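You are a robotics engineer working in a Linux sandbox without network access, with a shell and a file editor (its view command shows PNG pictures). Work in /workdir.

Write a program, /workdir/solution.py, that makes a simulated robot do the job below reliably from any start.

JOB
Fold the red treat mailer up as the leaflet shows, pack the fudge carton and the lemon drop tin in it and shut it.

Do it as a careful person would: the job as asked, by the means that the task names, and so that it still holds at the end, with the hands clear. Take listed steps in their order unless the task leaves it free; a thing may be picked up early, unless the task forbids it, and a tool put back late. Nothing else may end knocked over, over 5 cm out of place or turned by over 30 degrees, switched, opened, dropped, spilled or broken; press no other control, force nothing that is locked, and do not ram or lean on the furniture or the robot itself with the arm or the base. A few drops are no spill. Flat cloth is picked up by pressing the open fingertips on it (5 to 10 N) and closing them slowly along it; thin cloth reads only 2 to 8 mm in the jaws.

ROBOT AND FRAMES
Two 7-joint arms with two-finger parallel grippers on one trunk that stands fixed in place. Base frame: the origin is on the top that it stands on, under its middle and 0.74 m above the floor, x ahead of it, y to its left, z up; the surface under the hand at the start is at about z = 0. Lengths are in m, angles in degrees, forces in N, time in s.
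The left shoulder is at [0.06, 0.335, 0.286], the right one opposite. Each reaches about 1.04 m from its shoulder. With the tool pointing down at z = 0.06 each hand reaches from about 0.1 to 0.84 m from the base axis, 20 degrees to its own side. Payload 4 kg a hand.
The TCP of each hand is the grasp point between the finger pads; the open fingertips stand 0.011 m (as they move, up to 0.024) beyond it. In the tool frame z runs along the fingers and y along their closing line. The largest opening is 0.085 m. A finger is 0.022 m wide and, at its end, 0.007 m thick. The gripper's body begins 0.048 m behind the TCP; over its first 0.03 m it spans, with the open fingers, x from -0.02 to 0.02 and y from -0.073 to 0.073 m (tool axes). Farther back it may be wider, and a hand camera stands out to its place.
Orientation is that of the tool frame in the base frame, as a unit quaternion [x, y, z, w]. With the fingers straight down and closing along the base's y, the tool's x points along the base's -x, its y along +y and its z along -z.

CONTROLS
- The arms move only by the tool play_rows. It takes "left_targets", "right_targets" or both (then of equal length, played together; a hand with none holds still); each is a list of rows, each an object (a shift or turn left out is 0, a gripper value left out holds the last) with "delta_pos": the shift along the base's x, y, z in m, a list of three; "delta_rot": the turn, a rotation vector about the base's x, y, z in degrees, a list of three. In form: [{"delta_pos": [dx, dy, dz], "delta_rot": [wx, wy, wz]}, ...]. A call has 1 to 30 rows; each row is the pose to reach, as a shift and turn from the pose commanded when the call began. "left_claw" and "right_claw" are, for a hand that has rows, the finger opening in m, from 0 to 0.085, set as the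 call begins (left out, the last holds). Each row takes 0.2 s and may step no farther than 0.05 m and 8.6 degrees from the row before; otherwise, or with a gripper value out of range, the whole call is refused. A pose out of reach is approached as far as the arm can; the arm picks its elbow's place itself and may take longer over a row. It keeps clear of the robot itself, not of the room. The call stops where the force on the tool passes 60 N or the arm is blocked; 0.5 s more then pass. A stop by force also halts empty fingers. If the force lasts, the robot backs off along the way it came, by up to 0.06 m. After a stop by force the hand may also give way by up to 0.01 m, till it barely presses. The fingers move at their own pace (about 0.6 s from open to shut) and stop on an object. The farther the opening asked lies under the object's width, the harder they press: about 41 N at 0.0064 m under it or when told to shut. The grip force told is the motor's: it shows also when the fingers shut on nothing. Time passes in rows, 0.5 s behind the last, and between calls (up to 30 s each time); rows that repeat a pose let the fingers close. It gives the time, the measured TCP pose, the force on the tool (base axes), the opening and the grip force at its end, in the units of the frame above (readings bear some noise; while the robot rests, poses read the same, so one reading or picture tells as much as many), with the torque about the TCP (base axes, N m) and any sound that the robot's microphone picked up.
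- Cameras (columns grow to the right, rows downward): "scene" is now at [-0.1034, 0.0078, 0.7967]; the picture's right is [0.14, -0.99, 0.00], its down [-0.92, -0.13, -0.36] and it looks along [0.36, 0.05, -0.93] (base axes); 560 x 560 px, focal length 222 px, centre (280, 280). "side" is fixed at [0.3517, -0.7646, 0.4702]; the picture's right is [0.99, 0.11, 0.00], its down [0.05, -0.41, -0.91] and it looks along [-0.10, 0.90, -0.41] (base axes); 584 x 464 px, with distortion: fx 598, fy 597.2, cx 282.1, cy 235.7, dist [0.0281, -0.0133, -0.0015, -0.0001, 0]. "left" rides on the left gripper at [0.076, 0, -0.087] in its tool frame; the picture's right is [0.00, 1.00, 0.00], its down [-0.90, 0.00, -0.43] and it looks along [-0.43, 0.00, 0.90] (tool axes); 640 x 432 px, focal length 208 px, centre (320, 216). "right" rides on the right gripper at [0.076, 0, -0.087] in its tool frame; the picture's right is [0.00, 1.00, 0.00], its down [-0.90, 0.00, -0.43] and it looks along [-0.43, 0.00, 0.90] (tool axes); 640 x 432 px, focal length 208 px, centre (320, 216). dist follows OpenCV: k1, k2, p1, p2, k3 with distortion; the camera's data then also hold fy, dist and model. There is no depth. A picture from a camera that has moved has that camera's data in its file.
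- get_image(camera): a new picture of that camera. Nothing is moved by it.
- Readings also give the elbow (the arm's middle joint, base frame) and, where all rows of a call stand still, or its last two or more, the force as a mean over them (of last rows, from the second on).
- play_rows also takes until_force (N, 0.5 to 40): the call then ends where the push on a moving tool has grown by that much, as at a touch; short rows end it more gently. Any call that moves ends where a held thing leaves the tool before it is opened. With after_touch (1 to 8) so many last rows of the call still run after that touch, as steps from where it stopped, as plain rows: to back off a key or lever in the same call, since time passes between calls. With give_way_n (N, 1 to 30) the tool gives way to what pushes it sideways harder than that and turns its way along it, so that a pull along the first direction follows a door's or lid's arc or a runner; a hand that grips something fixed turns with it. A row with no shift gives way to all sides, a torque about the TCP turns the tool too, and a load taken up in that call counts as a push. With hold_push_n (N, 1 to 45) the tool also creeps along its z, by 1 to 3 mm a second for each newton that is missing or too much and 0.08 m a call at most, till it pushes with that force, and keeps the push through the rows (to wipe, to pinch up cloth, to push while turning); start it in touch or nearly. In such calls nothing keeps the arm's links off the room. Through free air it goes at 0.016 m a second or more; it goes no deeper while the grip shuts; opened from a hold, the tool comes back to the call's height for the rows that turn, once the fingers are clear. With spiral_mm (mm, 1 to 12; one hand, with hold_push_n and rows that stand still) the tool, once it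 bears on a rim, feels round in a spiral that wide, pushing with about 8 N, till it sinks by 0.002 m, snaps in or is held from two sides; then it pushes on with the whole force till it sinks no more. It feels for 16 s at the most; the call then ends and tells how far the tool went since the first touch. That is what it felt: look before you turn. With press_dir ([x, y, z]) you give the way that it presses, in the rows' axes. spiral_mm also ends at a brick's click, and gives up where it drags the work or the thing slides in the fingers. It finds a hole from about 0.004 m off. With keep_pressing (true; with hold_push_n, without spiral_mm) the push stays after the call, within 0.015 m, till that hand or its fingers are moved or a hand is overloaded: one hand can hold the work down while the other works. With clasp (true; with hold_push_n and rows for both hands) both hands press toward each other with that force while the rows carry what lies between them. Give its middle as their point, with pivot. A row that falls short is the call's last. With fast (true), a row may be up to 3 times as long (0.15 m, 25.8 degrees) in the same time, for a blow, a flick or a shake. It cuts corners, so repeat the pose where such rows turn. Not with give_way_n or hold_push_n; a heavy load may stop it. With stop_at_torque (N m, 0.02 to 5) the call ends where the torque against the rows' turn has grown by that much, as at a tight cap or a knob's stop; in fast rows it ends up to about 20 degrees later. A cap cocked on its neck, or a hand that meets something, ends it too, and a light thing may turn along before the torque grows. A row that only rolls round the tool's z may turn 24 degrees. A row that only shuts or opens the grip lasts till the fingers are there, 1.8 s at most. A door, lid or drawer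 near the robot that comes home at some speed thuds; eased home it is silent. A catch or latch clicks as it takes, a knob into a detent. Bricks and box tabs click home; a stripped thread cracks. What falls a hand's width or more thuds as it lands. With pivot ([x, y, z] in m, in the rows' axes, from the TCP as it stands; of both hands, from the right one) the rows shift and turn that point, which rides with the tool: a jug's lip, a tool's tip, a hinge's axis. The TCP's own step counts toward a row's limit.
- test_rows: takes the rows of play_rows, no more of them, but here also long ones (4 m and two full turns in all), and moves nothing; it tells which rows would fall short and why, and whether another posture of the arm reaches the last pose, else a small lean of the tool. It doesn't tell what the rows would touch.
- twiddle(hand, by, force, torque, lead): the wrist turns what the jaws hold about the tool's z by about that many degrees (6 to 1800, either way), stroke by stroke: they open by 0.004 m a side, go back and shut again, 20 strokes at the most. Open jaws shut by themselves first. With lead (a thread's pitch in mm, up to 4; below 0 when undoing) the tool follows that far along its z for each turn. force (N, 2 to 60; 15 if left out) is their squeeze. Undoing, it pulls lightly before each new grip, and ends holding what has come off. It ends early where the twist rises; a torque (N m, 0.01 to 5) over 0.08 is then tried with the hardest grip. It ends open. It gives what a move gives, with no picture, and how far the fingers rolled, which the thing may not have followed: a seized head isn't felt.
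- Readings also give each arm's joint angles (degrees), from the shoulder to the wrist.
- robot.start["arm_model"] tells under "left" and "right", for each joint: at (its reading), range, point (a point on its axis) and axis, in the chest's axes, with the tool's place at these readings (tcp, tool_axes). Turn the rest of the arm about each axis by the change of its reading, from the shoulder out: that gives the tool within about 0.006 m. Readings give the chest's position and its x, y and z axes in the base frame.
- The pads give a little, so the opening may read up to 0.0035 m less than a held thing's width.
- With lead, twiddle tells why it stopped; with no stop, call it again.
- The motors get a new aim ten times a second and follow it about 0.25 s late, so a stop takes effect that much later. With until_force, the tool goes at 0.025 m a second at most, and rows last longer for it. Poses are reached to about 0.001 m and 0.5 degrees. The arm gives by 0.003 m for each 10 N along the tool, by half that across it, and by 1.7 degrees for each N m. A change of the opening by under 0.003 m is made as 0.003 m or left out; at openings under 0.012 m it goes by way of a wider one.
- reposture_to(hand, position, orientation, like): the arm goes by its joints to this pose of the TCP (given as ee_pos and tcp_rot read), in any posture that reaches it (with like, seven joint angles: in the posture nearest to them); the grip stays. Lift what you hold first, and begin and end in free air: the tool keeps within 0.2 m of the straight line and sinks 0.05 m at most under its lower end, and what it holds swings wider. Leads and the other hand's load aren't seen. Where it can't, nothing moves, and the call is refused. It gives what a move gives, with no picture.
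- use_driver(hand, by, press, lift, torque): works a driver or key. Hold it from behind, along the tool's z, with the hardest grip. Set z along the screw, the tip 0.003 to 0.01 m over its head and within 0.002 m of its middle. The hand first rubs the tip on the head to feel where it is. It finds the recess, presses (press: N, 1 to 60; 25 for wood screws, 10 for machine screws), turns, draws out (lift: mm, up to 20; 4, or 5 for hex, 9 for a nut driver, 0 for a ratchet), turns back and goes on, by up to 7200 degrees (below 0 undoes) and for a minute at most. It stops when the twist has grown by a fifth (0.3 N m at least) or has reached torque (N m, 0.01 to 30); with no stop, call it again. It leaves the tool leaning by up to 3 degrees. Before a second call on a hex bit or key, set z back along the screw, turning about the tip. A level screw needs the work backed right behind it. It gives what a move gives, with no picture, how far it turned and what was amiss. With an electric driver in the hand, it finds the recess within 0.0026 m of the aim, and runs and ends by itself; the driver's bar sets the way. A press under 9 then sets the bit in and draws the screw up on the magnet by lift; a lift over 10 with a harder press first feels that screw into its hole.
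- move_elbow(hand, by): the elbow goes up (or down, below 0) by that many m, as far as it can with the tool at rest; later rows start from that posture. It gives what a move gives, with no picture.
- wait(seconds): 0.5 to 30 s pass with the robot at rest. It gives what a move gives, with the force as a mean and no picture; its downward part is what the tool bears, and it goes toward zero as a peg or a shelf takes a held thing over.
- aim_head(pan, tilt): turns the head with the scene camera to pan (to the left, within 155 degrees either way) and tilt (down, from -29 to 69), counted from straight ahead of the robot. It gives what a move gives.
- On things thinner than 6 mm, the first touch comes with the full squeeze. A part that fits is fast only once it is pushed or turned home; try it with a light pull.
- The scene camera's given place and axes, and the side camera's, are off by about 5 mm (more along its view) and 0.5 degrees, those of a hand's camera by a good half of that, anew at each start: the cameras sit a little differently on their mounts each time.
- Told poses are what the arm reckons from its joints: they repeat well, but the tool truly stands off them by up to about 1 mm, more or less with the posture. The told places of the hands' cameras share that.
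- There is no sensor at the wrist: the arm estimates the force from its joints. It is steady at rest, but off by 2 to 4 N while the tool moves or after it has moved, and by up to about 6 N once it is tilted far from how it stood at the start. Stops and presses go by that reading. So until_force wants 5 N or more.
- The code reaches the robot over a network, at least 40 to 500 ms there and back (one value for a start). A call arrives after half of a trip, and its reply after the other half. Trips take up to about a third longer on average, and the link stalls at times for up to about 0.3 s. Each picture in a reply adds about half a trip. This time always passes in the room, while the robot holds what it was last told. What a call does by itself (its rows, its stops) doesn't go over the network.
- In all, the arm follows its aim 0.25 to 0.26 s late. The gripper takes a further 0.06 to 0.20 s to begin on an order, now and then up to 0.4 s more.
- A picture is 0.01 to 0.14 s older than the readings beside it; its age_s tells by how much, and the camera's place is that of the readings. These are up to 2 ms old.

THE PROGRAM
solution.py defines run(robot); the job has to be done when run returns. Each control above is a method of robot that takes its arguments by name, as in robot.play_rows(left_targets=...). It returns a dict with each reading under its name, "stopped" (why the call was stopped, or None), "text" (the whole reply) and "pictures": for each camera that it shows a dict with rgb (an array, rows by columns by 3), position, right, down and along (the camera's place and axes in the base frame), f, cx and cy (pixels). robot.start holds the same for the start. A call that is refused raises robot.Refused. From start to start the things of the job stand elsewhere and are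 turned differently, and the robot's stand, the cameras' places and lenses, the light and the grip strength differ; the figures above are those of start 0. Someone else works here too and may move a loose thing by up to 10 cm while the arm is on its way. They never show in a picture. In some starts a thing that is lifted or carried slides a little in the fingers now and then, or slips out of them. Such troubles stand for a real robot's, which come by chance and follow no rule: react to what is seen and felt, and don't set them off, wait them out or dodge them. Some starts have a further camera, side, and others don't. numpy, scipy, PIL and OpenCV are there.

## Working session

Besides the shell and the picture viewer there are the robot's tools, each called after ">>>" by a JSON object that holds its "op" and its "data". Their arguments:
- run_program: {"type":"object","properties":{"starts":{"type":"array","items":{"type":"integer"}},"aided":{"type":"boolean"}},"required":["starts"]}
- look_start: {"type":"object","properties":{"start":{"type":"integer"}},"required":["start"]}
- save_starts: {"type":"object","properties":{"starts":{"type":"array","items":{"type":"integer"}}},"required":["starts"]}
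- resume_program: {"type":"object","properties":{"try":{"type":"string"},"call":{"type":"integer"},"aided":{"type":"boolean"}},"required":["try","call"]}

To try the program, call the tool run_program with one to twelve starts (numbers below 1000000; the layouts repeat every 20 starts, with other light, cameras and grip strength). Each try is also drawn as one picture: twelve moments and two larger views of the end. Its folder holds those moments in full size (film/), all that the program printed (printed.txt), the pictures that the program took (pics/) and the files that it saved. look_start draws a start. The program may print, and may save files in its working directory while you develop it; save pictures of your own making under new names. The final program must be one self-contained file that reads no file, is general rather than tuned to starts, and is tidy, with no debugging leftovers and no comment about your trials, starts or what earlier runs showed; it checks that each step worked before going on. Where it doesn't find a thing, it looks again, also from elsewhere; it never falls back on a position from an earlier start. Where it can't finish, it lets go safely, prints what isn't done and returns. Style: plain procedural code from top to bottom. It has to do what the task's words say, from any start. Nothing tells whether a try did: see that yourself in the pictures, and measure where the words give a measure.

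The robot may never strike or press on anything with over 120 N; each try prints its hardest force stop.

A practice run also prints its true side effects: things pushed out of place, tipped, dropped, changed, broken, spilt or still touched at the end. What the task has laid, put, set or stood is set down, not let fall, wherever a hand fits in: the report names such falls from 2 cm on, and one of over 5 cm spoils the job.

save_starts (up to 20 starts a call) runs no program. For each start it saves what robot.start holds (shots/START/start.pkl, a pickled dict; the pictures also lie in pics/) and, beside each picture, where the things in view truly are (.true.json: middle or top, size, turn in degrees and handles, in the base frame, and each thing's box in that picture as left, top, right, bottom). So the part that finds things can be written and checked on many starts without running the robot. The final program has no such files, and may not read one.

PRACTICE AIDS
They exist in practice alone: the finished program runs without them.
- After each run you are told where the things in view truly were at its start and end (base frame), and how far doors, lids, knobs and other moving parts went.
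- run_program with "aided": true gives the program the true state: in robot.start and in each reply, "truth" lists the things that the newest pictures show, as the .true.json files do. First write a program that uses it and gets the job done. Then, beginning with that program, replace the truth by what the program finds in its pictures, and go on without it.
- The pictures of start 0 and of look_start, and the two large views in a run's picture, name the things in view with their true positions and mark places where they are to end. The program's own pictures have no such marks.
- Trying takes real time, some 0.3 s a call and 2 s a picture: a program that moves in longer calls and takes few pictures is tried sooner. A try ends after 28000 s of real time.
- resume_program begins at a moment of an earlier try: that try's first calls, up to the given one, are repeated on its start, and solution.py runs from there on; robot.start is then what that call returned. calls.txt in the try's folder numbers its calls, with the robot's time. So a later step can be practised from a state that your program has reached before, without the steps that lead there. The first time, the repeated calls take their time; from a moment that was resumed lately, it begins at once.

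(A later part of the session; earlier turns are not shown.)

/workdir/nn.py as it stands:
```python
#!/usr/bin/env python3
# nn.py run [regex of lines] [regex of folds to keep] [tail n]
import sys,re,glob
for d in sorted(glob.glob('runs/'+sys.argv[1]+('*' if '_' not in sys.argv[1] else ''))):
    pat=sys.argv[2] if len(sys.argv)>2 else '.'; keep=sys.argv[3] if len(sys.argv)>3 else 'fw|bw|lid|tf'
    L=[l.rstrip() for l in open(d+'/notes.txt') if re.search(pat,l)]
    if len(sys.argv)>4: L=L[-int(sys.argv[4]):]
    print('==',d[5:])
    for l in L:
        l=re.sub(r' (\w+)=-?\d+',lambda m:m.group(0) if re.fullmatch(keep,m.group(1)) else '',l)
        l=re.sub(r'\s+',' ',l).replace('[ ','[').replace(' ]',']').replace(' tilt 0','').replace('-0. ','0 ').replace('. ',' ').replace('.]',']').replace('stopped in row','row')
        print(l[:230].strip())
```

>>> {"op": "run_program", "data": {"starts": [22,38,0,5,13,9], "aided": true}}

```text
start 22: the program ran to its end; ended at 646 s after 403 calls; force stops 0; side effects: none; picture: runs/070_start22/film.png
truly, at the start (base frame, m): red treat mailer middle [0.272, -0.136, 0.002], turned 63.0 degrees; fudge carton middle [0.098, 0.208, 0.009], turned 16.0 degrees; red treat mailer inside top [0.269, -0.134, 0.003], turned 63.0 degrees; lemon drop tin middle [0.201, 0.141, 0.009], turned -149.0 degrees; red treat mailer right inner wall middle [0.358, 0.029, 0.002], turned to -0.0 degrees (shut 90.0, open 0.0); red treat mailer right wall top middle [0.344, 0.001, 0.002], turned to -0.0 degrees (shut 90.0, open 0.0); red treat mailer front wall middle [0.344, -0.173, 0.002], turned to 0.0 degrees (shut 90.0, open 0.0); red treat mailer right front ear middle [0.394, -0.073, 0.002], turned to -0.0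 degrees (shut 90.0, open 0.0); red treat mailer right outer wall middle [0.329, -0.027, 0.002], turned to -0.0 degrees (shut 90.0, open 0.0); red treat mailer right back ear middle [0.254, 0.0, 0.002], turned to 0.0 degrees (shut 90.0, open 0.0); red treat mailer left front ear middle [0.291, -0.272, 0.002], turned to -0.0 degrees (shut 90.0, open 0.0); red treat mailer right lid wing middle [0.178, 0.029, 0.002], turned to 0.0 degrees (shut 90.0, open 0.0); red treat mailer left outer wall middle [0.216, -0.245, 0.002], turned to -0.0 degrees (shut 90.0, open 0.0); red treat mailer left wall top middle [0.201, -0.273, 0.002], turned to -0.0 degrees (shut 90.0, open 0.0); red treat mailer back wall middle [0.201, -0.099, 0.002], turned to -0.0 degrees (shut 90.0, open 0.0); red treat mailer left inner wall middle [0.186, -0.301, 0.002], turned to -0.0 degrees (shut 90.0, open 0.0)
truly, at the end (base frame, m): red treat mailer middle [0.398, 0.013, 0.002], turned -1.0 degrees; fudge carton middle [0.426, 0.024, 0.012], turned -1.0 degrees; red treat mailer inside top [0.398, 0.017, 0.003], turned -1.0 degrees; lemon drop tin middle [0.347, 0.006, 0.012], turned -99.0 degrees; red treat mailer left wall top middle [0.308, 0.014, 0.059], turned to 91.6 degrees (shut 90.0, open 0.0); red treat mailer back wall middle [0.399, 0.064, 0.031], turned to 91.2 degrees (shut 90.0, open 0.0); red treat mailer lid middle [0.398, 0.013, 0.057], turned to 91.5 degrees (shut 90.0, open 0.0); red treat mailer left back ear middle [0.308, 0.043, 0.029], turned to 89.4 degrees (shut 90.0, open 0.0); red treat mailer left lid wing middle [0.316, 0.015, 0.036], turned to 89.4 degrees (shut 90.0, open 0.0); red treat mailer front wall middle [0.397, -0.039, 0.03], turned to 89.3 degrees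 (shut 90.0, open 0.0); red treat mailer tuck flap middle [0.397, -0.036, 0.029], turned to 88.1 degrees (shut 90.0, open 0.0); red treat mailer left inner wall middle [0.311, 0.014, 0.031], turned to 87.7 degrees (shut 90.0, open 0.0); red treat mailer left outer wall middle [0.304, 0.014, 0.031], turned to 89.5 degrees (shut 90.0, open 0.0); red treat mailer left front ear middle [0.307, -0.015, 0.029], turned to 89.4 degrees (shut 90.0, open 0.0); red treat mailer right wall top middle [0.488, 0.011, 0.059], turned to 91.0 degrees (shut 90.0, open 0.0); red treat mailer right back ear middle [0.488, 0.04, 0.029], turned to 89.4 degrees (shut 90.0, open 0.0)
truly, parts that move: red treat mailer right inner wall turns from 90 (shut) to 0 (open) degrees: -0 at the start, -0 to 110.2 on the way, 88.2 at the end; red treat mailer right wall top turns from 90 (shut) to 0 (open) degrees: -0 at the start, -1 to 98.7 on the way, 91 at the end; red treat mailer front wall turns from 90 (shut) to 0 (open) degrees: 0 at the start, 0 to 145.3 on the way, 89.3 at the end; red treat mailer right front ear turns from 90 (shut) to 0 (open) degrees: -0 at the start, -25.1 to 161.4 on the way, 89.4 at the end; red treat mailer right outer wall turns from 90 (shut) to 0 (open) degrees: -0 at the start, -0.2 to 90.5 on the way, 89.5 at the end; red treat mailer right back ear turns from 90 (shut) to 0 (open) degrees: 0 at the start, -7.8 to 144.7 on the way, 89.4 at the end; red treat mailer left front ear turns from 90 (shut) to 0 (open) degrees: -0 at the start, -25.1 to 162.5 on the way, 89.4 at the end; red treat mailer right lid wing turns from 90 (shut) to 0 (open) degrees: 0 at the start, -0.8 to 158.2 on the way, 89.3 at the end
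The mailer is folded, packed and shut.

start 38: the program ran to its end; ended at 485 s after 336 calls; force stops 0; side effects: none; picture: runs/070_start38/film.png
truly, at the start (base frame, m): red treat mailer middle [0.546, 0.046, 0.002], turned 155.0 degrees; fudge carton middle [0.248, -0.135, 0.009], turned -148.0 degrees; red treat mailer inside top [0.545, 0.042, 0.003], turned 155.0 degrees; lemon drop tin middle [0.225, 0.217, 0.009], turned 30.0 degrees; red treat mailer right front ear middle [0.477, 0.165, 0.002], turned to -0.0 degrees (shut 90.0, open 0.0); red treat mailer right wall top middle [0.406, 0.111, 0.002], turned to -0.0 degrees (shut 90.0, open 0.0); red treat mailer right outer wall middle [0.435, 0.097, 0.002], turned to -0.0 degrees (shut 90.0, open 0.0); red treat mailer front wall middle [0.58, 0.119, 0.002], turned to 0.0 degrees (shut 90.0, open 0.0); red treat mailer right inner wall middle [0.377, 0.124, 0.002], turned to -0.0 degrees (shut 90.0, open 0.0); mailer leaflet middle [0.48, -0.33, 0.133], turned 180.0 degrees; red treat mailer lid middle [0.48, -0.099, 0.002], turned to -0.0 degrees (shut 90.0, open 0.0); red treat mailer tuck flap middle [0.448, -0.167, 0.002], turned to -0.0 degrees (shut 90.0, open 0.0); red treat mailer right lid wing middle [0.386, -0.056, 0.002], turned to 0.0 degrees (shut 90.0, open 0.0); red treat mailer right back ear middle [0.411, 0.021, 0.002], turned to 0.0 degrees (shut 90.0, open 0.0); red treat mailer back wall middle [0.513, -0.028, 0.002], turned to -0.0 degrees (shut 90.0, open 0.0); red treat mailer left lid wing middle [0.573, -0.143, 0.002], turned to 0.0 degrees (shut 90.0, open 0.0)
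truly, at the end (base frame, m): red treat mailer middle [0.447, 0.035, 0.002], turned 92.0 degrees; fudge carton middle [0.438, 0.362, 0.009], turned -180.0 degrees; red treat mailer inside top [0.443, 0.035, 0.003], turned 92.0 degrees; lemon drop tin middle [0.333, 0.362, 0.009], turned 71.0 degrees; red treat mailer left lid wing middle [0.386, -0.07, 0.109], turned to 0.2 degrees (shut 90.0, open 0.0); red treat mailer tuck flap middle [0.388, 0.033, 0.181], turned to 31.6 degrees (shut 90.0, open 0.0); red treat mailer right lid wing middle [0.379, 0.136, 0.109], turned to -1.4 degrees (shut 90.0, open 0.0); red treat mailer left inner wall middle [0.451, -0.076, 0.072], turned to 28.0 degrees (shut 90.0, open 0.0); red treat mailer lid middle [0.382, 0.033, 0.109], turned to 1.3 degrees (shut 90.0, open 0.0); red treat mailer right inner wall middle [0.444, 0.14, 0.063], turned to 77.7 degrees (shut 90.0, open 0.0); red treat mailer right wall top middle [0.443, 0.166, 0.05], turned to 30.4 degrees (shut 90.0, open 0.0); red treat mailer left wall top middle [0.451, -0.096, 0.048], turned to 56.1 degrees (shut 90.0, open 0.0); red treat mailer left back ear middle [0.417, -0.059, 0.032], turned to 81.8 degrees (shut 90.0, open 0.0); red treat mailer left outer wall middle [0.451, -0.077, 0.023], turned to 48.1 degrees (shut 90.0, open 0.0); red treat mailer right outer wall middle [0.443, 0.147, 0.024], turned to 50.9 degrees (shut 90.0, open 0.0); red treat mailer right front ear middle [0.474, 0.126, 0.03], turned to 91.2 degrees (shut 90.0, open 0.0)
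truly, parts that move: red treat mailer right front ear turns from 90 (shut) to 0 (open) degrees: -0 at the start, -27.9 to 162.7 on the way, 91.2 at the end; red treat mailer right wall top turns from 90 (shut) to 0 (open) degrees: -0 at the start, -0.7 to 58.8 on the way, 30.4 at the end; red treat mailer right outer wall turns from 90 (shut) to 0 (open) degrees: -0 at the start, -0.2 to 90.5 on the way, 50.9 at the end; red treat mailer front wall turns from 90 (shut) to 0 (open) degrees: 0 at the start, 0 to 146.9 on the way, 87.5 at the end; red treat mailer right inner wall turns from 90 (shut) to 0 (open) degrees: -0 at the start, -0 to 139.9 on the way, 77.7 at the end; red treat mailer lid turns from 90 (shut) to 0 (open) degrees: -0 at the start, -2.2 to 7.3 on the way, 1.3 at the end; red treat mailer tuck flap turns from 90 (shut) to 0 (open) degrees: -0 at the start, -0 to 107.8 on the way, 31.6 at the end; red treat mailer right lid wing turns from 90 (shut) to 0 (open) degrees: 0 at the start, -1.5 to 0.8 on the way, -1.4 at the end
Stopped because the tab of a side wall does not click home. Not done: folding the mailer up, packing the carton and the tin, shutting the lid.

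start 0: the program ran to its end; ended at 672 s after 387 calls; force stops 0; side effects: none; picture: runs/070_start0/film.png
truly, at the start (base frame, m): red treat mailer middle [0.297, 0.115, 0.002], turned -28.0 degrees; fudge carton middle [0.249, -0.233, 0.009], turned -180.0 degrees; red treat mailer inside top [0.299, 0.119, 0.003], turned -28.0 degrees; lemon drop tin middle [0.233, -0.081, 0.009], turned 96.0 degrees; red treat mailer right back ear middle [0.433, 0.133, 0.002], turned to 0.0 degrees (shut 90.0, open 0.0); red treat mailer right lid wing middle [0.463, 0.209, 0.002], turned to 0.0 degrees (shut 90.0, open 0.0); red treat mailer right outer wall middle [0.405, 0.058, 0.002], turned to -0.0 degrees (shut 90.0, open 0.0); red treat mailer right wall top middle [0.434, 0.043, 0.002], turned to -0.0 degrees (shut 90.0, open 0.0); mailer leaflet middle [0.681, 0.2, 0.133], turned -91.0 degrees; red treat mailer back wall middle [0.335, 0.187, 0.002], turned to -0.0 degrees (shut 90.0, open 0.0); red treat mailer right inner wall middle [0.462, 0.029, 0.002], turned to -0.0 degrees (shut 90.0, open 0.0); red treat mailer lid middle [0.371, 0.256, 0.002], turned to -0.0 degrees (shut 90.0, open 0.0); red treat mailer right front ear middle [0.36, -0.007, 0.002], turned to -0.0 degrees (shut 90.0, open 0.0); red treat mailer tuck flap middle [0.406, 0.323, 0.002], turned to -0.0 degrees (shut 90.0, open 0.0); red treat mailer front wall middle [0.26, 0.044, 0.002], turned to 0.0 degrees (shut 90.0, open 0.0); red treat mailer left back ear middle [0.234, 0.238, 0.002], turned to 0.0 degrees (shut 90.0, open 0.0)
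truly, at the end (base frame, m): red treat mailer middle [0.397, -0.013, 0.002], turned -180.0 degrees; fudge carton middle [0.425, -0.028, 0.012], turned 179.0 degrees; red treat mailer inside top [0.397, -0.017, 0.003], turned -180.0 degrees; lemon drop tin middle [0.345, -0.012, 0.012], turned 43.0 degrees; red treat mailer right wall top middle [0.307, -0.014, 0.06], turned to 91.0 degrees (shut 90.0, open 0.0); red treat mailer back wall middle [0.397, -0.064, 0.031], turned to 91.2 degrees (shut 90.0, open 0.0); red treat mailer lid middle [0.397, -0.014, 0.057], turned to 91.5 degrees (shut 90.0, open 0.0); red treat mailer right back ear middle [0.307, -0.042, 0.029], turned to 89.4 degrees (shut 90.0, open 0.0); red treat mailer right lid wing middle [0.315, -0.015, 0.036], turned to 88.9 degrees (shut 90.0, open 0.0); red treat mailer front wall middle [0.397, 0.038, 0.03], turned to 89.3 degrees (shut 90.0, open 0.0); red treat mailer tuck flap middle [0.397, 0.035, 0.029], turned to 88.1 degrees (shut 90.0, open 0.0); red treat mailer right inner wall middle [0.311, -0.014, 0.031], turned to 88.3 degrees (shut 90.0, open 0.0); red treat mailer right front ear middle [0.307, 0.016, 0.029], turned to 89.4 degrees (shut 90.0, open 0.0); red treat mailer right outer wall middle [0.304, -0.014, 0.031], turned to 89.5 degrees (shut 90.0, open 0.0); red treat mailer left wall top middle [0.488, -0.013, 0.059], turned to 92.1 degrees (shut 90.0, open 0.0); red treat mailer left back ear middle [0.488, -0.042, 0.029], turned to 89.5 degrees (shut 90.0, open 0.0)
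truly, parts that move: red treat mailer right back ear turns from 90 (shut) to 0 (open) degrees: 0 at the start, -6.8 to 144.9 on the way, 89.4 at the end; red treat mailer right lid wing turns from 90 (shut) to 0 (open) degrees: 0 at the start, -0.7 to 156.7 on the way, 88.9 at the end; red treat mailer right outer wall turns from 90 (shut) to 0 (open) degrees: -0 at the start, -0.1 to 90.5 on the way, 89.5 at the end; red treat mailer right wall top turns from 90 (shut) to 0 (open) degrees: -0 at the start, -0.8 to 98.7 on the way, 91 at the end; red treat mailer back wall turns from 90 (shut) to 0 (open) degrees: -0 at the start, -0 to 139.4 on the way, 91.2 at the end; red treat mailer right inner wall turns from 90 (shut) to 0 (open) degrees: -0 at the start, -0 to 108.6 on the way, 88.3 at the end; red treat mailer lid turns from 90 (shut) to 0 (open) degrees: -0 at the start, -18.1 to 91.5 on the way, 91.5 at the end; red treat mailer right front ear turns from 90 (shut) to 0 (open) degrees: -0 at the start, -26.5 to 162.8 on the way, 89.4 at the end
The mailer is folded, packed and shut.

start 5: the program ran to its end; ended at 684 s after 402 calls; force stops 0; side effects: none; picture: runs/070_start5/film.png
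truly, at the start (base frame, m): red treat mailer middle [0.249, 0.139, 0.002], turned -96.0 degrees; fudge carton middle [0.251, -0.114, 0.009], turned -162.0 degrees; red treat mailer inside top [0.253, 0.138, 0.003], turned -96.0 degrees; lemon drop tin middle [0.362, -0.204, 0.009], turned 10.0 degrees; mailer leaflet middle [0.699, 0.212, 0.133], turned -91.0 degrees; red treat mailer left lid wing middle [0.418, 0.225, 0.002], turned to 0.0 degrees (shut 90.0, open 0.0); red treat mailer left back ear middle [0.339, 0.243, 0.002], turned to 0.0 degrees (shut 90.0, open 0.0); red treat mailer tuck flap middle [0.482, 0.115, 0.002], turned to -0.0 degrees (shut 90.0, open 0.0); red treat mailer lid middle [0.407, 0.123, 0.002], turned to -0.0 degrees (shut 90.0, open 0.0); red treat mailer right lid wing middle [0.397, 0.02, 0.002], turned to 0.0 degrees (shut 90.0, open 0.0); red treat mailer left inner wall middle [0.268, 0.324, 0.002], turned to -0.0 degrees (shut 90.0, open 0.0); red treat mailer left wall top middle [0.264, 0.293, 0.002], turned to -0.0 degrees (shut 90.0, open 0.0); red treat mailer left outer wall middle [0.261, 0.261, 0.002], turned to -0.0 degrees (shut 90.0, open 0.0); red treat mailer back wall middle [0.329, 0.131, 0.002], turned to -0.0 degrees (shut 90.0, open 0.0); red treat mailer right back ear middle [0.316, 0.019, 0.002], turned to 0.0 degrees (shut 90.0, open 0.0); red treat mailer right inner wall middle [0.23, -0.047, 0.002], turned to -0.0 degrees (shut 90.0, open 0.0)
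truly, at the end (base frame, m): red treat mailer middle [0.395, -0.016, 0.002], turned 180.0 degrees; fudge carton middle [0.42, -0.03, 0.012], turned 179.0 degrees; red treat mailer inside top [0.395, -0.02, 0.003], turned 180.0 degrees; lemon drop tin middle [0.345, -0.017, 0.012], turned -9.0 degrees; red treat mailer right wall top middle [0.304, -0.016, 0.06], turned to 91.0 degrees (shut 90.0, open 0.0); red treat mailer back wall middle [0.395, -0.067, 0.031], turned to 91.2 degrees (shut 90.0, open 0.0); red treat mailer lid middle [0.395, -0.016, 0.057], turned to 91.5 degrees (shut 90.0, open 0.0); red treat mailer right back ear middle [0.305, -0.044, 0.029], turned to 89.4 degrees (shut 90.0, open 0.0); red treat mailer right lid wing middle [0.313, -0.017, 0.036], turned to 91.8 degrees (shut 90.0, open 0.0); red treat mailer front wall middle [0.395, 0.036, 0.03], turned to 89.3 degrees (shut 90.0, open 0.0); red treat mailer tuck flap middle [0.395, 0.033, 0.029], turned to 88.1 degrees (shut 90.0, open 0.0); red treat mailer right inner wall middle [0.308, -0.016, 0.031], turned to 88.3 degrees (shut 90.0, open 0.0); red treat mailer right outer wall middle [0.301, -0.016, 0.031], turned to 89.5 degrees (shut 90.0, open 0.0); red treat mailer right front ear middle [0.305, 0.014, 0.029], turned to 89.4 degrees (shut 90.0, open 0.0); red treat mailer left wall top middle [0.485, -0.016, 0.059], turned to 92.3 degrees (shut 90.0, open 0.0); red treat mailer left back ear middle [0.485, -0.044, 0.029], turned to 89.5 degrees (shut 90.0, open 0.0)
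truly, parts that move: red treat mailer left lid wing turns from 90 (shut) to 0 (open) degrees: 0 at the start, 0 to 159 on the way, 89.9 at the end; red treat mailer left back ear turns from 90 (shut) to 0 (open) degrees: 0 at the start, -9.9 to 145.3 on the way, 89.5 at the end; red treat mailer tuck flap turns from 90 (shut) to 0 (open) degrees: -0 at the start, -1.3 to 117.5 on the way, 88.1 at the end; red treat mailer lid turns from 90 (shut) to 0 (open) degrees: -0 at the start, -20.4 to 91.5 on the way, 91.5 at the end; red treat mailer right lid wing turns from 90 (shut) to 0 (open) degrees: 0 at the start, -0.9 to 162.6 on the way, 91.8 at the end; red treat mailer left inner wall turns from 90 (shut) to 0 (open) degrees: -0 at the start, -0 to 110.4 on the way, 87 at the end; red treat mailer left wall top turns from 90 (shut) to 0 (open) degrees: -0 at the start, -0 to 99.2 on the way, 92.3 at the end; red treat mailer left outer wall turns from 90 (shut) to 0 (open) degrees: -0 at the start, -0 to 90.5 on the way, 89.5 at the end
The mailer is folded, packed and shut.

start 13: the program ran to its end; ended at 558 s after 374 calls; force stops 0; side effects: none; picture: runs/070_start13/film.png
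truly, at the start (base frame, m): red treat mailer middle [0.36, -0.087, 0.002], turned -29.0 degrees; fudge carton middle [0.44, -0.376, 0.009], turned -93.0 degrees; red treat mailer inside top [0.362, -0.084, 0.003], turned -29.0 degrees; lemon drop tin middle [0.256, -0.338, 0.009], turned -63.0 degrees; red treat mailer back wall middle [0.399, -0.017, 0.002], turned to -0.0 degrees (shut 90.0, open 0.0); red treat mailer front wall middle [0.321, -0.157, 0.002], turned to 0.0 degrees (shut 90.0, open 0.0); red treat mailer left back ear middle [0.3, 0.037, 0.002], turned to 0.0 degrees (shut 90.0, open 0.0); red treat mailer left outer wall middle [0.253, -0.027, 0.002], turned to -0.0 degrees (shut 90.0, open 0.0); red treat mailer right back ear middle [0.497, -0.073, 0.002], turned to 0.0 degrees (shut 90.0, open 0.0); red treat mailer lid middle [0.438, 0.052, 0.002], turned to -0.0 degrees (shut 90.0, open 0.0); red treat mailer right outer wall middle [0.467, -0.147, 0.002], turned to -0.0 degrees (shut 90.0, open 0.0); red treat mailer left wall top middle [0.225, -0.011, 0.002], turned to -0.0 degrees (shut 90.0, open 0.0); red treat mailer left front ear middle [0.223, -0.101, 0.002], turned to -0.0 degrees (shut 90.0, open 0.0); red treat mailer left lid wing middle [0.348, 0.103, 0.002], turned to 0.0 degrees (shut 90.0, open 0.0); red treat mailer right front ear middle [0.419, -0.211, 0.002], turned to -0.0 degrees (shut 90.0, open 0.0); red treat mailer right wall top middle [0.495, -0.163, 0.002], turned to -0.0 degrees (shut 90.0, open 0.0)
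truly, at the end (base frame, m): red treat mailer middle [0.395, -0.012, 0.002], turned -179.0 degrees; fudge carton middle [0.42, -0.027, 0.012], turned -1.0 degrees; red treat mailer inside top [0.395, -0.016, 0.003], turned -179.0 degrees; lemon drop tin middle [0.344, -0.013, 0.012], turned -61.0 degrees; red treat mailer right wall top middle [0.305, -0.014, 0.059], turned to 91.3 degrees (shut 90.0, open 0.0); red treat mailer back wall middle [0.396, -0.063, 0.031], turned to 91.2 degrees (shut 90.0, open 0.0); red treat mailer lid middle [0.395, -0.013, 0.057], turned to 91.5 degrees (shut 90.0, open 0.0); red treat mailer right back ear middle [0.305, -0.042, 0.029], turned to 89.4 degrees (shut 90.0, open 0.0); red treat mailer right lid wing middle [0.314, -0.015, 0.036], turned to 92.3 degrees (shut 90.0, open 0.0); red treat mailer front wall middle [0.394, 0.039, 0.03], turned to 89.3 degrees (shut 90.0, open 0.0); red treat mailer tuck flap middle [0.394, 0.036, 0.029], turned to 88.1 degrees (shut 90.0, open 0.0); red treat mailer right inner wall middle [0.309, -0.013, 0.031], turned to 88.0 degrees (shut 90.0, open 0.0); red treat mailer right front ear middle [0.305, 0.016, 0.029], turned to 89.4 degrees (shut 90.0, open 0.0); red treat mailer right outer wall middle [0.301, -0.014, 0.031], turned to 89.5 degrees (shut 90.0, open 0.0); red treat mailer left wall top middle [0.485, -0.011, 0.059], turned to 92.0 degrees (shut 90.0, open 0.0); red treat mailer left back ear middle [0.485, -0.04, 0.029], turned to 89.4 degrees (shut 90.0, open 0.0)
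truly, parts that move: red treat mailer back wall turns from 90 (shut) to 0 (open) degrees: -0 at the start, -0 to 139.7 on the way, 91.2 at the end; red treat mailer front wall turns from 90 (shut) to 0 (open) degrees: 0 at the start, 0 to 146.7 on the way, 89.3 at the end; red treat mailer left back ear turns from 90 (shut) to 0 (open) degrees: 0 at the start, -7.4 to 146.9 on the way, 89.4 at the end; red treat mailer left outer wall turns from 90 (shut) to 0 (open) degrees: -0 at the start, -0 to 90.5 on the way, 89.5 at the end; red treat mailer right back ear turns from 90 (shut) to 0 (open) degrees: 0 at the start, -7.4 to 148.2 on the way, 89.4 at the end; red treat mailer lid turns from 90 (shut) to 0 (open) degrees: -0 at the start, -18.3 to 91.5 on the way, 91.5 at the end; red treat mailer right outer wall turns from 90 (shut) to 0 (open) degrees: -0 at the start, -0.2 to 90.4 on the way, 89.5 at the end; red treat mailer left wall top turns from 90 (shut) to 0 (open) degrees: -0 at the start, -0 to 99 on the way, 92 at the end
The mailer is folded, packed and shut.

start 9: the program ran to its end; ended at 829 s after 418 calls; force stops 0; side effects: none; picture: runs/070_start9/film.png
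truly, at the start (base frame, m): red treat mailer middle [0.198, 0.223, 0.002], turned -93.0 degrees; fudge carton middle [0.365, -0.12, 0.009], turned -76.0 degrees; red treat mailer inside top [0.202, 0.223, 0.003], turned -93.0 degrees; lemon drop tin middle [0.425, -0.264, 0.009], turned 50.0 degrees; red treat mailer tuck flap middle [0.432, 0.212, 0.002], turned to -0.0 degrees (shut 90.0, open 0.0); mailer leaflet middle [0.677, 0.15, 0.133], turned -96.0 degrees; red treat mailer left lid wing middle [0.362, 0.319, 0.002], turned to 0.0 degrees (shut 90.0, open 0.0); red treat mailer lid middle [0.357, 0.216, 0.002], turned to -0.0 degrees (shut 90.0, open 0.0); red treat mailer right lid wing middle [0.352, 0.113, 0.002], turned to 0.0 degrees (shut 90.0, open 0.0); red treat mailer left back ear middle [0.282, 0.332, 0.002], turned to 0.0 degrees (shut 90.0, open 0.0); red treat mailer right back ear middle [0.271, 0.107, 0.002], turned to 0.0 degrees (shut 90.0, open 0.0); red treat mailer back wall middle [0.278, 0.219, 0.002], turned to -0.0 degrees (shut 90.0, open 0.0); red treat mailer right inner wall middle [0.189, 0.037, 0.002], turned to -0.0 degrees (shut 90.0, open 0.0); red treat mailer right wall top middle [0.19, 0.069, 0.002], turned to -0.0 degrees (shut 90.0, open 0.0); red treat mailer right outer wall middle [0.192, 0.101, 0.002], turned to -0.0 degrees (shut 90.0, open 0.0); red treat mailer left outer wall middle [0.204, 0.346, 0.002], turned to -0.0 degrees (shut 90.0, open 0.0)
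truly, at the end (base frame, m): red treat mailer middle [0.395, -0.013, 0.002], turned 179.0 degrees; fudge carton middle [0.425, -0.031, 0.012], turned 179.0 degrees; red treat mailer inside top [0.395, -0.017, 0.003], turned 179.0 degrees; lemon drop tin middle [0.345, -0.017, 0.012], turned 42.0 degrees; red treat mailer right wall top middle [0.305, -0.013, 0.06], turned to 90.6 degrees (shut 90.0, open 0.0); red treat mailer back wall middle [0.395, -0.064, 0.031], turned to 91.2 degrees (shut 90.0, open 0.0); red treat mailer lid middle [0.395, -0.014, 0.057], turned to 91.5 degrees (shut 90.0, open 0.0); red treat mailer right back ear middle [0.305, -0.041, 0.029], turned to 89.4 degrees (shut 90.0, open 0.0); red treat mailer right lid wing middle [0.314, -0.014, 0.036], turned to 91.1 degrees (shut 90.0, open 0.0); red treat mailer front wall middle [0.396, 0.038, 0.03], turned to 89.3 degrees (shut 90.0, open 0.0); red treat mailer tuck flap middle [0.396, 0.035, 0.029], turned to 88.1 degrees (shut 90.0, open 0.0); red treat mailer right inner wall middle [0.309, -0.013, 0.031], turned to 88.7 degrees (shut 90.0, open 0.0); red treat mailer right front ear middle [0.306, 0.017, 0.029], turned to 89.4 degrees (shut 90.0, open 0.0); red treat mailer right outer wall middle [0.302, -0.012, 0.031], turned to 89.5 degrees (shut 90.0, open 0.0); red treat mailer left wall top middle [0.486, -0.014, 0.059], turned to 91.2 degrees (shut 90.0, open 0.0); red treat mailer left back ear middle [0.485, -0.043, 0.029], turned to 89.4 degrees (shut 90.0, open 0.0)
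truly, parts that move: red treat mailer tuck flap turns from 90 (shut) to 0 (open) degrees: -0 at the start, -2.8 to 117.6 on the way, 88.1 at the end; red treat mailer left lid wing turns from 90 (shut) to 0 (open) degrees: 0 at the start, 0 to 162.8 on the way, 92.6 at the end; red treat mailer lid turns from 90 (shut) to 0 (open) degrees: -0 at the start, -16.2 to 91.5 on the way, 91.5 at the end; red treat mailer right lid wing turns from 90 (shut) to 0 (open) degrees: 0 at the start, -0.5 to 160.2 on the way, 91.1 at the end; red treat mailer left back ear turns from 90 (shut) to 0 (open) degrees: 0 at the start, -8.2 to 146.1 on the way, 89.4 at the end; red treat mailer right back ear turns from 90 (shut) to 0 (open) degrees: 0 at the start, -8.2 to 145 on the way, 89.4 at the end; red treat mailer back wall turns from 90 (shut) to 0 (open) degrees: -0 at the start, -0 to 140.1 on the way, 91.2 at the end; red treat mailer right inner wall turns from 90 (shut) to 0 (open) degrees: -0 at the start, -0 to 110.3 on the way, 88.7 at the end
The mailer is folded, packed and shut.
```

```bash
cd /workdir && python3 nn.py 070 'FOLD (l?lw|rlw|lid)|GIVEUP|OVERR|in box|SLIP|dragged|home|SHORT.* [0-9][0-9]|passed' 'lid|tf|.lw' | cut -c1-150
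```

```text
== 070_start0
530 #306 in box [-26.3 13.2 -0.7]
558 #322 in box [-26.4 13.9 -0.1] [50.4 4.1 -0.2]
583 #334 FOLD llw~90 [0 238 1165] | off 0.4 0.2 -0.1 f(-27 16 z12 a0) l(51 5 z12 a43) llw=90 tf=29
615 #353 FOLD rlw~90 [0 210 1136] | off -2.4 -0.3 -0.2 f(-27 16 z12 a-1) l(51 3 z12 a43) lid=-2 llw=90 rlw=89
664 #382 home L d[1 -0.1 3.2] z80.5 F[-2 2 10] R d[0.2 0.8 0.1] z52.5 F[-2 0 0] | off 0.2 -0.7 -0.2 f(-28 15 z12 a-1) l(52 -1 z12 a43) lid=92 llw=90 r
671 #387 FOLD lid~90 | off 0.2 -0.7 -0.2 f(-28 15 z12 a-1) l(52 -1 z12 a43) lid=92 rlw=89 tf=88
== 070_start13
444 #293 in box [-25.1 13.3 -1.7]
467 #309 in box [-25.3 15.2 -1.8] [48.8 4.6 0.5]
487 #321 FOLD llw~90 [0 273 1136] | off -0.9 -0.2 0.6 f(-24 17 z12 a-2) l(50 4 z12 a-62) llw=90 tf=30
516 #340 FOLD rlw~90 [0 203 1136] | off -0.8 -1.3 -0.9 f(-24 17 z12 a-1) l(49 4 z12 a-62) lid=-2 llw=90 rlw=92
551 #369 home L d[0.4 0.2 4.9] z80.3 F[-2 1 12] R d[0.3 0.7 0.9] z53.3 F[1 -1 1] | off -1.0 -0.5 -0.2 f(-25 15 z12 a-2) l(51 0 z12 a-62) lid=92 llw=90
557 #374 FOLD lid~93 | off -1.0 -0.5 -0.2 f(-25 15 z12 a-2) l(51 0 z12 a-62) lid=92 rlw=92 tf=88
== 070_start22
496 #310 in box [26.7 13 0.8]
522 #326 in box [26.7 13.6 0.4] [-53.5 1.8 0.1]
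532 #332 dragged L d[1.4 -2.3 3.2] z43.8 F[0 -4 9] | off 0.6 -4.8 -0.7 f(26 15 z12 a1) l(-52 1 z11 a83) lid=-21 tf=32
540 #339 in box [26.7 12.9 0.5] [-49.7 -0.6 0.3]
561 #350 FOLD rlw~90 [0 220 1150] | off -1.2 1.3 -0.0 f(28 14 z12 a0) l(-49 -1 z12 a82) lid=-2 rlw=89 tf=32
591 #369 FOLD llw~90 [0 274 1161] | off 2.1 0.2 0.2 f(27 14 z12 a0) l(-50 -2 z12 a82) lid=-2 llw=90 rlw=89 tf=2
639 #398 home L d[-0.1 -0.7 0.7] z53.1 F[-1 -1 2] R d[1.3 -0.7 3.5] z80.2 F[-3 -2 14] | off 1.4 -0.2 -0.3 f(28 11 z12 a0) l(-51 -8 z12 a82) lid=92 llw
646 #403 FOLD lid~93 | off 1.4 -0.2 -0.3 f(28 11 z12 a0) l(-51 -8 z12 a82) lid=92 llw=89 tf=88
== 070_start38
478 #332 GIVEUP the tab of a side wall does not click home | off 4.4 -1.0 -0.3 lid=4 tf=32
== 070_start5
526 #308 in box [-24.5 13.4 0.2]
553 #324 in box [-24.3 14.7 -0.4] [52.2 2.7 -0.3]
564 #329 dragged R d[-0.1 2.9 3.1] z43.7 F[1 3 5] | off -1.4 -4.5 0.4 f(-25 17 z12 a-1) l(51 2 z11 a-10) lid=-20 tf=30
572 #336 in box [-24.6 15.7 -0.2] [48.7 7.3 -0.3]
595 #348 FOLD llw~90 [0 303 1168] | off 3.2 0.7 0.6 f(-25 17 z13 a0) l(48 7 z12 a-9) lid=-2 llw=90 tf=30
628 #367 FOLD rlw~90 [0 216 1125] | off -0.2 0.3 0.1 f(-25 16 z12 a-1) l(49 5 z12 a-10) lid=-2 llw=90 rlw=92 tf=2
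676 #397 home L d[1.2 0.1 5.5] z80.4 F[-5 2 15] R d[0.9 -0.3 0.4] z52.8 F[0 0 0] | off 0.2 0.3 -0.3 f(-25 14 z12 a-1) l(50 1 z12 a-9) lid=92 llw=90 rl
683 #402 FOLD lid~93 | off 0.2 0.3 -0.3 f(-25 14 z12 a-1) l(50 1 z12 a-9) lid=92 rlw=92 tf=88
== 070_start9
664 #336 in box [-28.6 15.5 0.6]
695 #352 in box [-28.7 17.8 0] [49.9 8.1 0.6]
724 #364 FOLD llw~90 [0 252 1106] | off 0.4 -0.2 0.5 f(-29 21 z12 a0) l(50 8 z12 a42) llw=93 tf=30
761 #383 FOLD rlw~90 [0 235 1133] | off 0.2 -1.3 0.0 f(-29 20 z12 a0) l(49 8 z12 a43) lid=-2 llw=93 rlw=91
819 #413 home L d[0.8 -0.2 4.9] z80.4 F[-3 3 15] R d[0.4 0.3 -0.8] z51.6 F[1 1 0] | off 0.6 -1.0 -1.0 f(-30 17 z12 a0) l(50 5 z12 a43) lid=92 llw=93 r
826 #418 FOLD lid~93 | off 0.6 -1.0 -1.0 f(-30 17 z12 a0) l(50 5 z12 a43) lid=92 rlw=91 tf=88
```

```bash
cd /workdir && ls && wc -l dev/*.py solution.py && python3 nn.py 070_start38 . 'lid|row|rwt|riw|rfe|rbe|fw|bw' 60
```

```text
__pycache__
all.png
all.sh
body.txt
dev
dev_backup_2030
dev_backup_2045
dev_backup_2150
dev_backup_2235
dev_backup_2340
ear_var.py
lf.py
mk.sh
nn.py
pics
rs.py
runs
shots
solution.py
start0
summ.py
t.py
t10.py
t11.py
t12.py
t13.py
t14.py
t15.py
t16.py
t2.py
t3.py
t4.py
t5.py
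t6.py
t7.py
t8.py
t9.py
v.png
v1.png
x.py
   111 dev/dbg.py
    31 dev/e1.py
    20 dev/e2.py
    11 dev/e3.py
    13 dev/g.py
    72 dev/lib.py
   201 dev/mock.py
    17 dev/mont.py
    29 dev/ortho.py
   191 dev/p0_core.py
    34 dev/p1_arm.py
   176 dev/p2_see.py
   214 dev/p3_items.py
   111 dev/p4_place.py
   420 dev/p5_fold.py
   210 dev/p6_shut.py
    46 dev/p7_run.py
    19 dev/sim.py
     9 dev/t_glue.py
    13 dev/top.py
    69 dev/vis.py
  1513 solution.py
  3530 total
== 070_start38
171 #109 eased L d[0.2 0.2 1.2] z158.2 F[1 2 2] R d[0 0.8 10.6] z17.0 F[0 -4 29]
186 #119 LOC [81 65 11] moved [-1.5 -0.6 -0.7] bw~36 | off -1.2 -0.5 0.1 bw=36 fw=87 rfe=-13
204 #123 swung L d[0.4 1.5 1.9] z45.7 F[-2 4 4] R d[1 1.8 19.7] z16.4 F[-10 -4 36]
206 #125 FOLD bw~85 | off -1.1 -1.5 0.1 bw=82 fw=87 rfe=-13
> #126 row 3 (right hand): the held thing left the tool; the commanded pose
220 #133 LOC [75 41 52] moved [-0.2 -1.2 0.3] bw~82 | off -1.0 -0.3 -0.2 bw=82 fw=87 rfe=-13
226 #136 wall gripped 2.8
231 #140 LOC [79 12 25] moved [0.9 1.2 0.3] | off -0.9 -0.2 -0.3 bw=78 fw=90 rfe=-13
236 #145 LOC [81 14 32] moved [-1.1 -1.5 -0.8] bw~77 | off 0.2 1.3 0.5 bw=78 fw=90 rfe=-13
236 #147 FOLD lbe~5 [826 992 0] | off 0.2 1.3 0.5 bw=78 fw=90 rfe=-13
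236 #147 FOLD lfe~-10 [424 278 0] | off 0.2 1.3 0.5 bw=78 fw=90 rfe=-13
246 #150 ear R d[0.6 -0.2 -0.1] z34.9 F[2 0 1]
256 #153 ear R d[-0.1 0.1 0] z52.3 F[-1 0 0]
259 #158 LOC [72 17 29] moved [0.6 -0.7 0.2] bw~73 | off -0.4 2.0 0.3 bw=74 fw=90 rfe=-13
259 #160 FOLD lbe~85 [0 440 1535] | off -0.4 2.0 0.3 bw=74 fw=90 rfe=-13
259 #160 FOLD lfe~85 [0 462 1173] | off -0.4 2.0 0.3 bw=74 fw=90 rfe=-13
264 #163 wall gripped 3.1
272 #170 LOC [77 43 28] moved [-0.2 -0.6 -0.2] | off -0.8 0.6 0.2 bw=74 fw=90 rfe=-13
275 #174 LOC [74 24 26] moved [-0.5 -0.1 -0] bw~73 | off -0.3 0.7 0.2 bw=74 fw=90 rfe=-13
275 #176 FOLD rbe~5 [707 1033 0] | off -0.3 0.7 0.2 bw=74 fw=90 rfe=-13
275 #176 FOLD rfe~-10 [555 307 0] | off -0.3 0.7 0.2 bw=74 fw=90 rfe=-13
285 #179 ear L d[-0.1 0.7 -0.3] z34.7 F[-1 0 1]
295 #182 ear L d[-0.4 0 -0.4] z51.9 F[-1 2 1]
298 #187 LOC [76 39 34] moved [0.3 -0.1 -0] bw~75 | off 0.4 0.8 0.2 bw=76 fw=90 rbe=82 rfe=92
298 #189 FOLD rbe~85 [0 530 1497] | off 0.4 0.8 0.2 bw=76 fw=90 rbe=82 rfe=92
298 #189 FOLD rfe~85 [0 352 923] | off 0.4 0.8 0.2 bw=76 fw=90 rbe=82 rfe=92
298 #192 LOC [76 34 37] moved [0 0 0] bw~76 lid~-1 | off 0.4 0.9 0.2 bw=76 fw=90 rbe=82 rfe=92
305 #195 lid gripped 2.8 L d[0 0 -0.2] z144.5 F[-1 1 0]
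309 #201 LOC [66 23 49] moved [1.2 4.1 -0.2] | off -1.2 0.9 0.2 bw=81 rbe=82 rfe=92
310 #202 lid moved L d[0 -0.2 3.4] z145.5 F[-2 1 8]
323 #208 lid moved L d[-0.8 0.2 2.5] z146.5 F[-3 1 7]
329 #209 curled R d[0.2 0.2 0.1] z48.4 F[0 0 2]
331 #213 FOLD low~50 | off -1.2 -0.1 0.2 bw=90 rbe=82 rfe=92
339 #216 lid gripped 3.1 R d[0.5 -0.1 0] z147.0 F[2 0 0]
339 #217 lid moved L d[-0.9 0 -0.7] z146.3 F[-3 -1 2]
343 #223 LOC [68 53 61] moved [-3.5 0.7 -0.3] | off 1.5 1.3 0.3 bw=89 fw=88 lid=3
345 #224 lid moved R d[0.1 0.3 3.2] z145.3 F[2 1 9]
357 #230 lid moved R d[-0.4 0.6 0.1] z144.1 F[1 0 2]
363 #231 curled L d[-0.3 -0.1 -0.5] z47.8 F[-1 -2 1]
366 #235 FOLD row~30 | off 10.5 2.4 0.3 lid=2 rbe=86 rfe=88 riw=73 row=48 rwt=3
367 #239 LOC [45 29 46] moved [7.6 0.4 0.1] | off 3.0 2.0 0.2 bw=90 lid=2 riw=73 rwt=3
369 #240 lid moved R d[0.6 0.3 1] z143.1 F[1 1 3]
379 #246 lid moved R d[0.4 -0.3 0.5] z144.5 F[0 1 3]
385 #247 curled L d[-0.5 -0.5 -0.3] z48.0 F[0 0 0]
387 #251 FOLD row~35 | off 2.0 1.0 0.2 lid=2 rbe=85 rfe=88 riw=73 row=42 rwt=4
402 #261 half 29.7 L d[-0.4 0.3 0.6] z61.4 F[0 0 2]
409 #267 down 9.2 L d[-0.5 1.4 7.7] z42.2 F[-4 7 17] 0
415 #272 pressed L d[-0.1 -1.2 10.4] z85.4 F[-4 2 23] 0
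417 #277 LOC [48 13 35] moved [-0.7 -3.4 0.1] | off 3.7 1.4 0.1 lid=4 rbe=84 rfe=90 riw=78 row=52 rwt=28
431 #287 half 30.8 L d[-0.2 0.4 0.2] z61.0 F[-1 2 2]
> #288 row 3 (left hand): the held thing left the tool; the commanded pose i
439 #294 down 9.2 L d[0 1.1 8.1] z42.6 F[-4 5 17] 0
445 #299 pressed L d[0.2 -0.2 10.9] z85.6 F[-5 2 24] 0
447 #304 LOC [48 25 46] moved [-0.7 3.2 0] | off 3.4 0.2 0.1 lid=3 rfe=87 riw=78 row=51 rwt=30
461 #314 half 28.8 L d[0.1 0.8 0.6] z61.4 F[0 3 1]
> #316 row 1 (left hand): the held thing left the tool; the commanded pose i
470 #321 down 9.2 L d[0 1.6 8.1] z42.6 F[-3 6 17] 0
476 #326 pressed L d[0.3 -1.2 10.9] z86.7 F[-5 2 24] 0
478 #331 LOC [45 19 37] moved [0 0.2 0.3] | off 4.4 -1.0 -0.3 lid=4 rbe=84 rfe=91 riw=78 row=51 rwt=30
478 #332 GIVEUP the tab of a side wall does not click home | off 4.4 -1.0 -0.3 lid=4 rbe=84 rfe=91 riw=78 row=51 rwt=30
```

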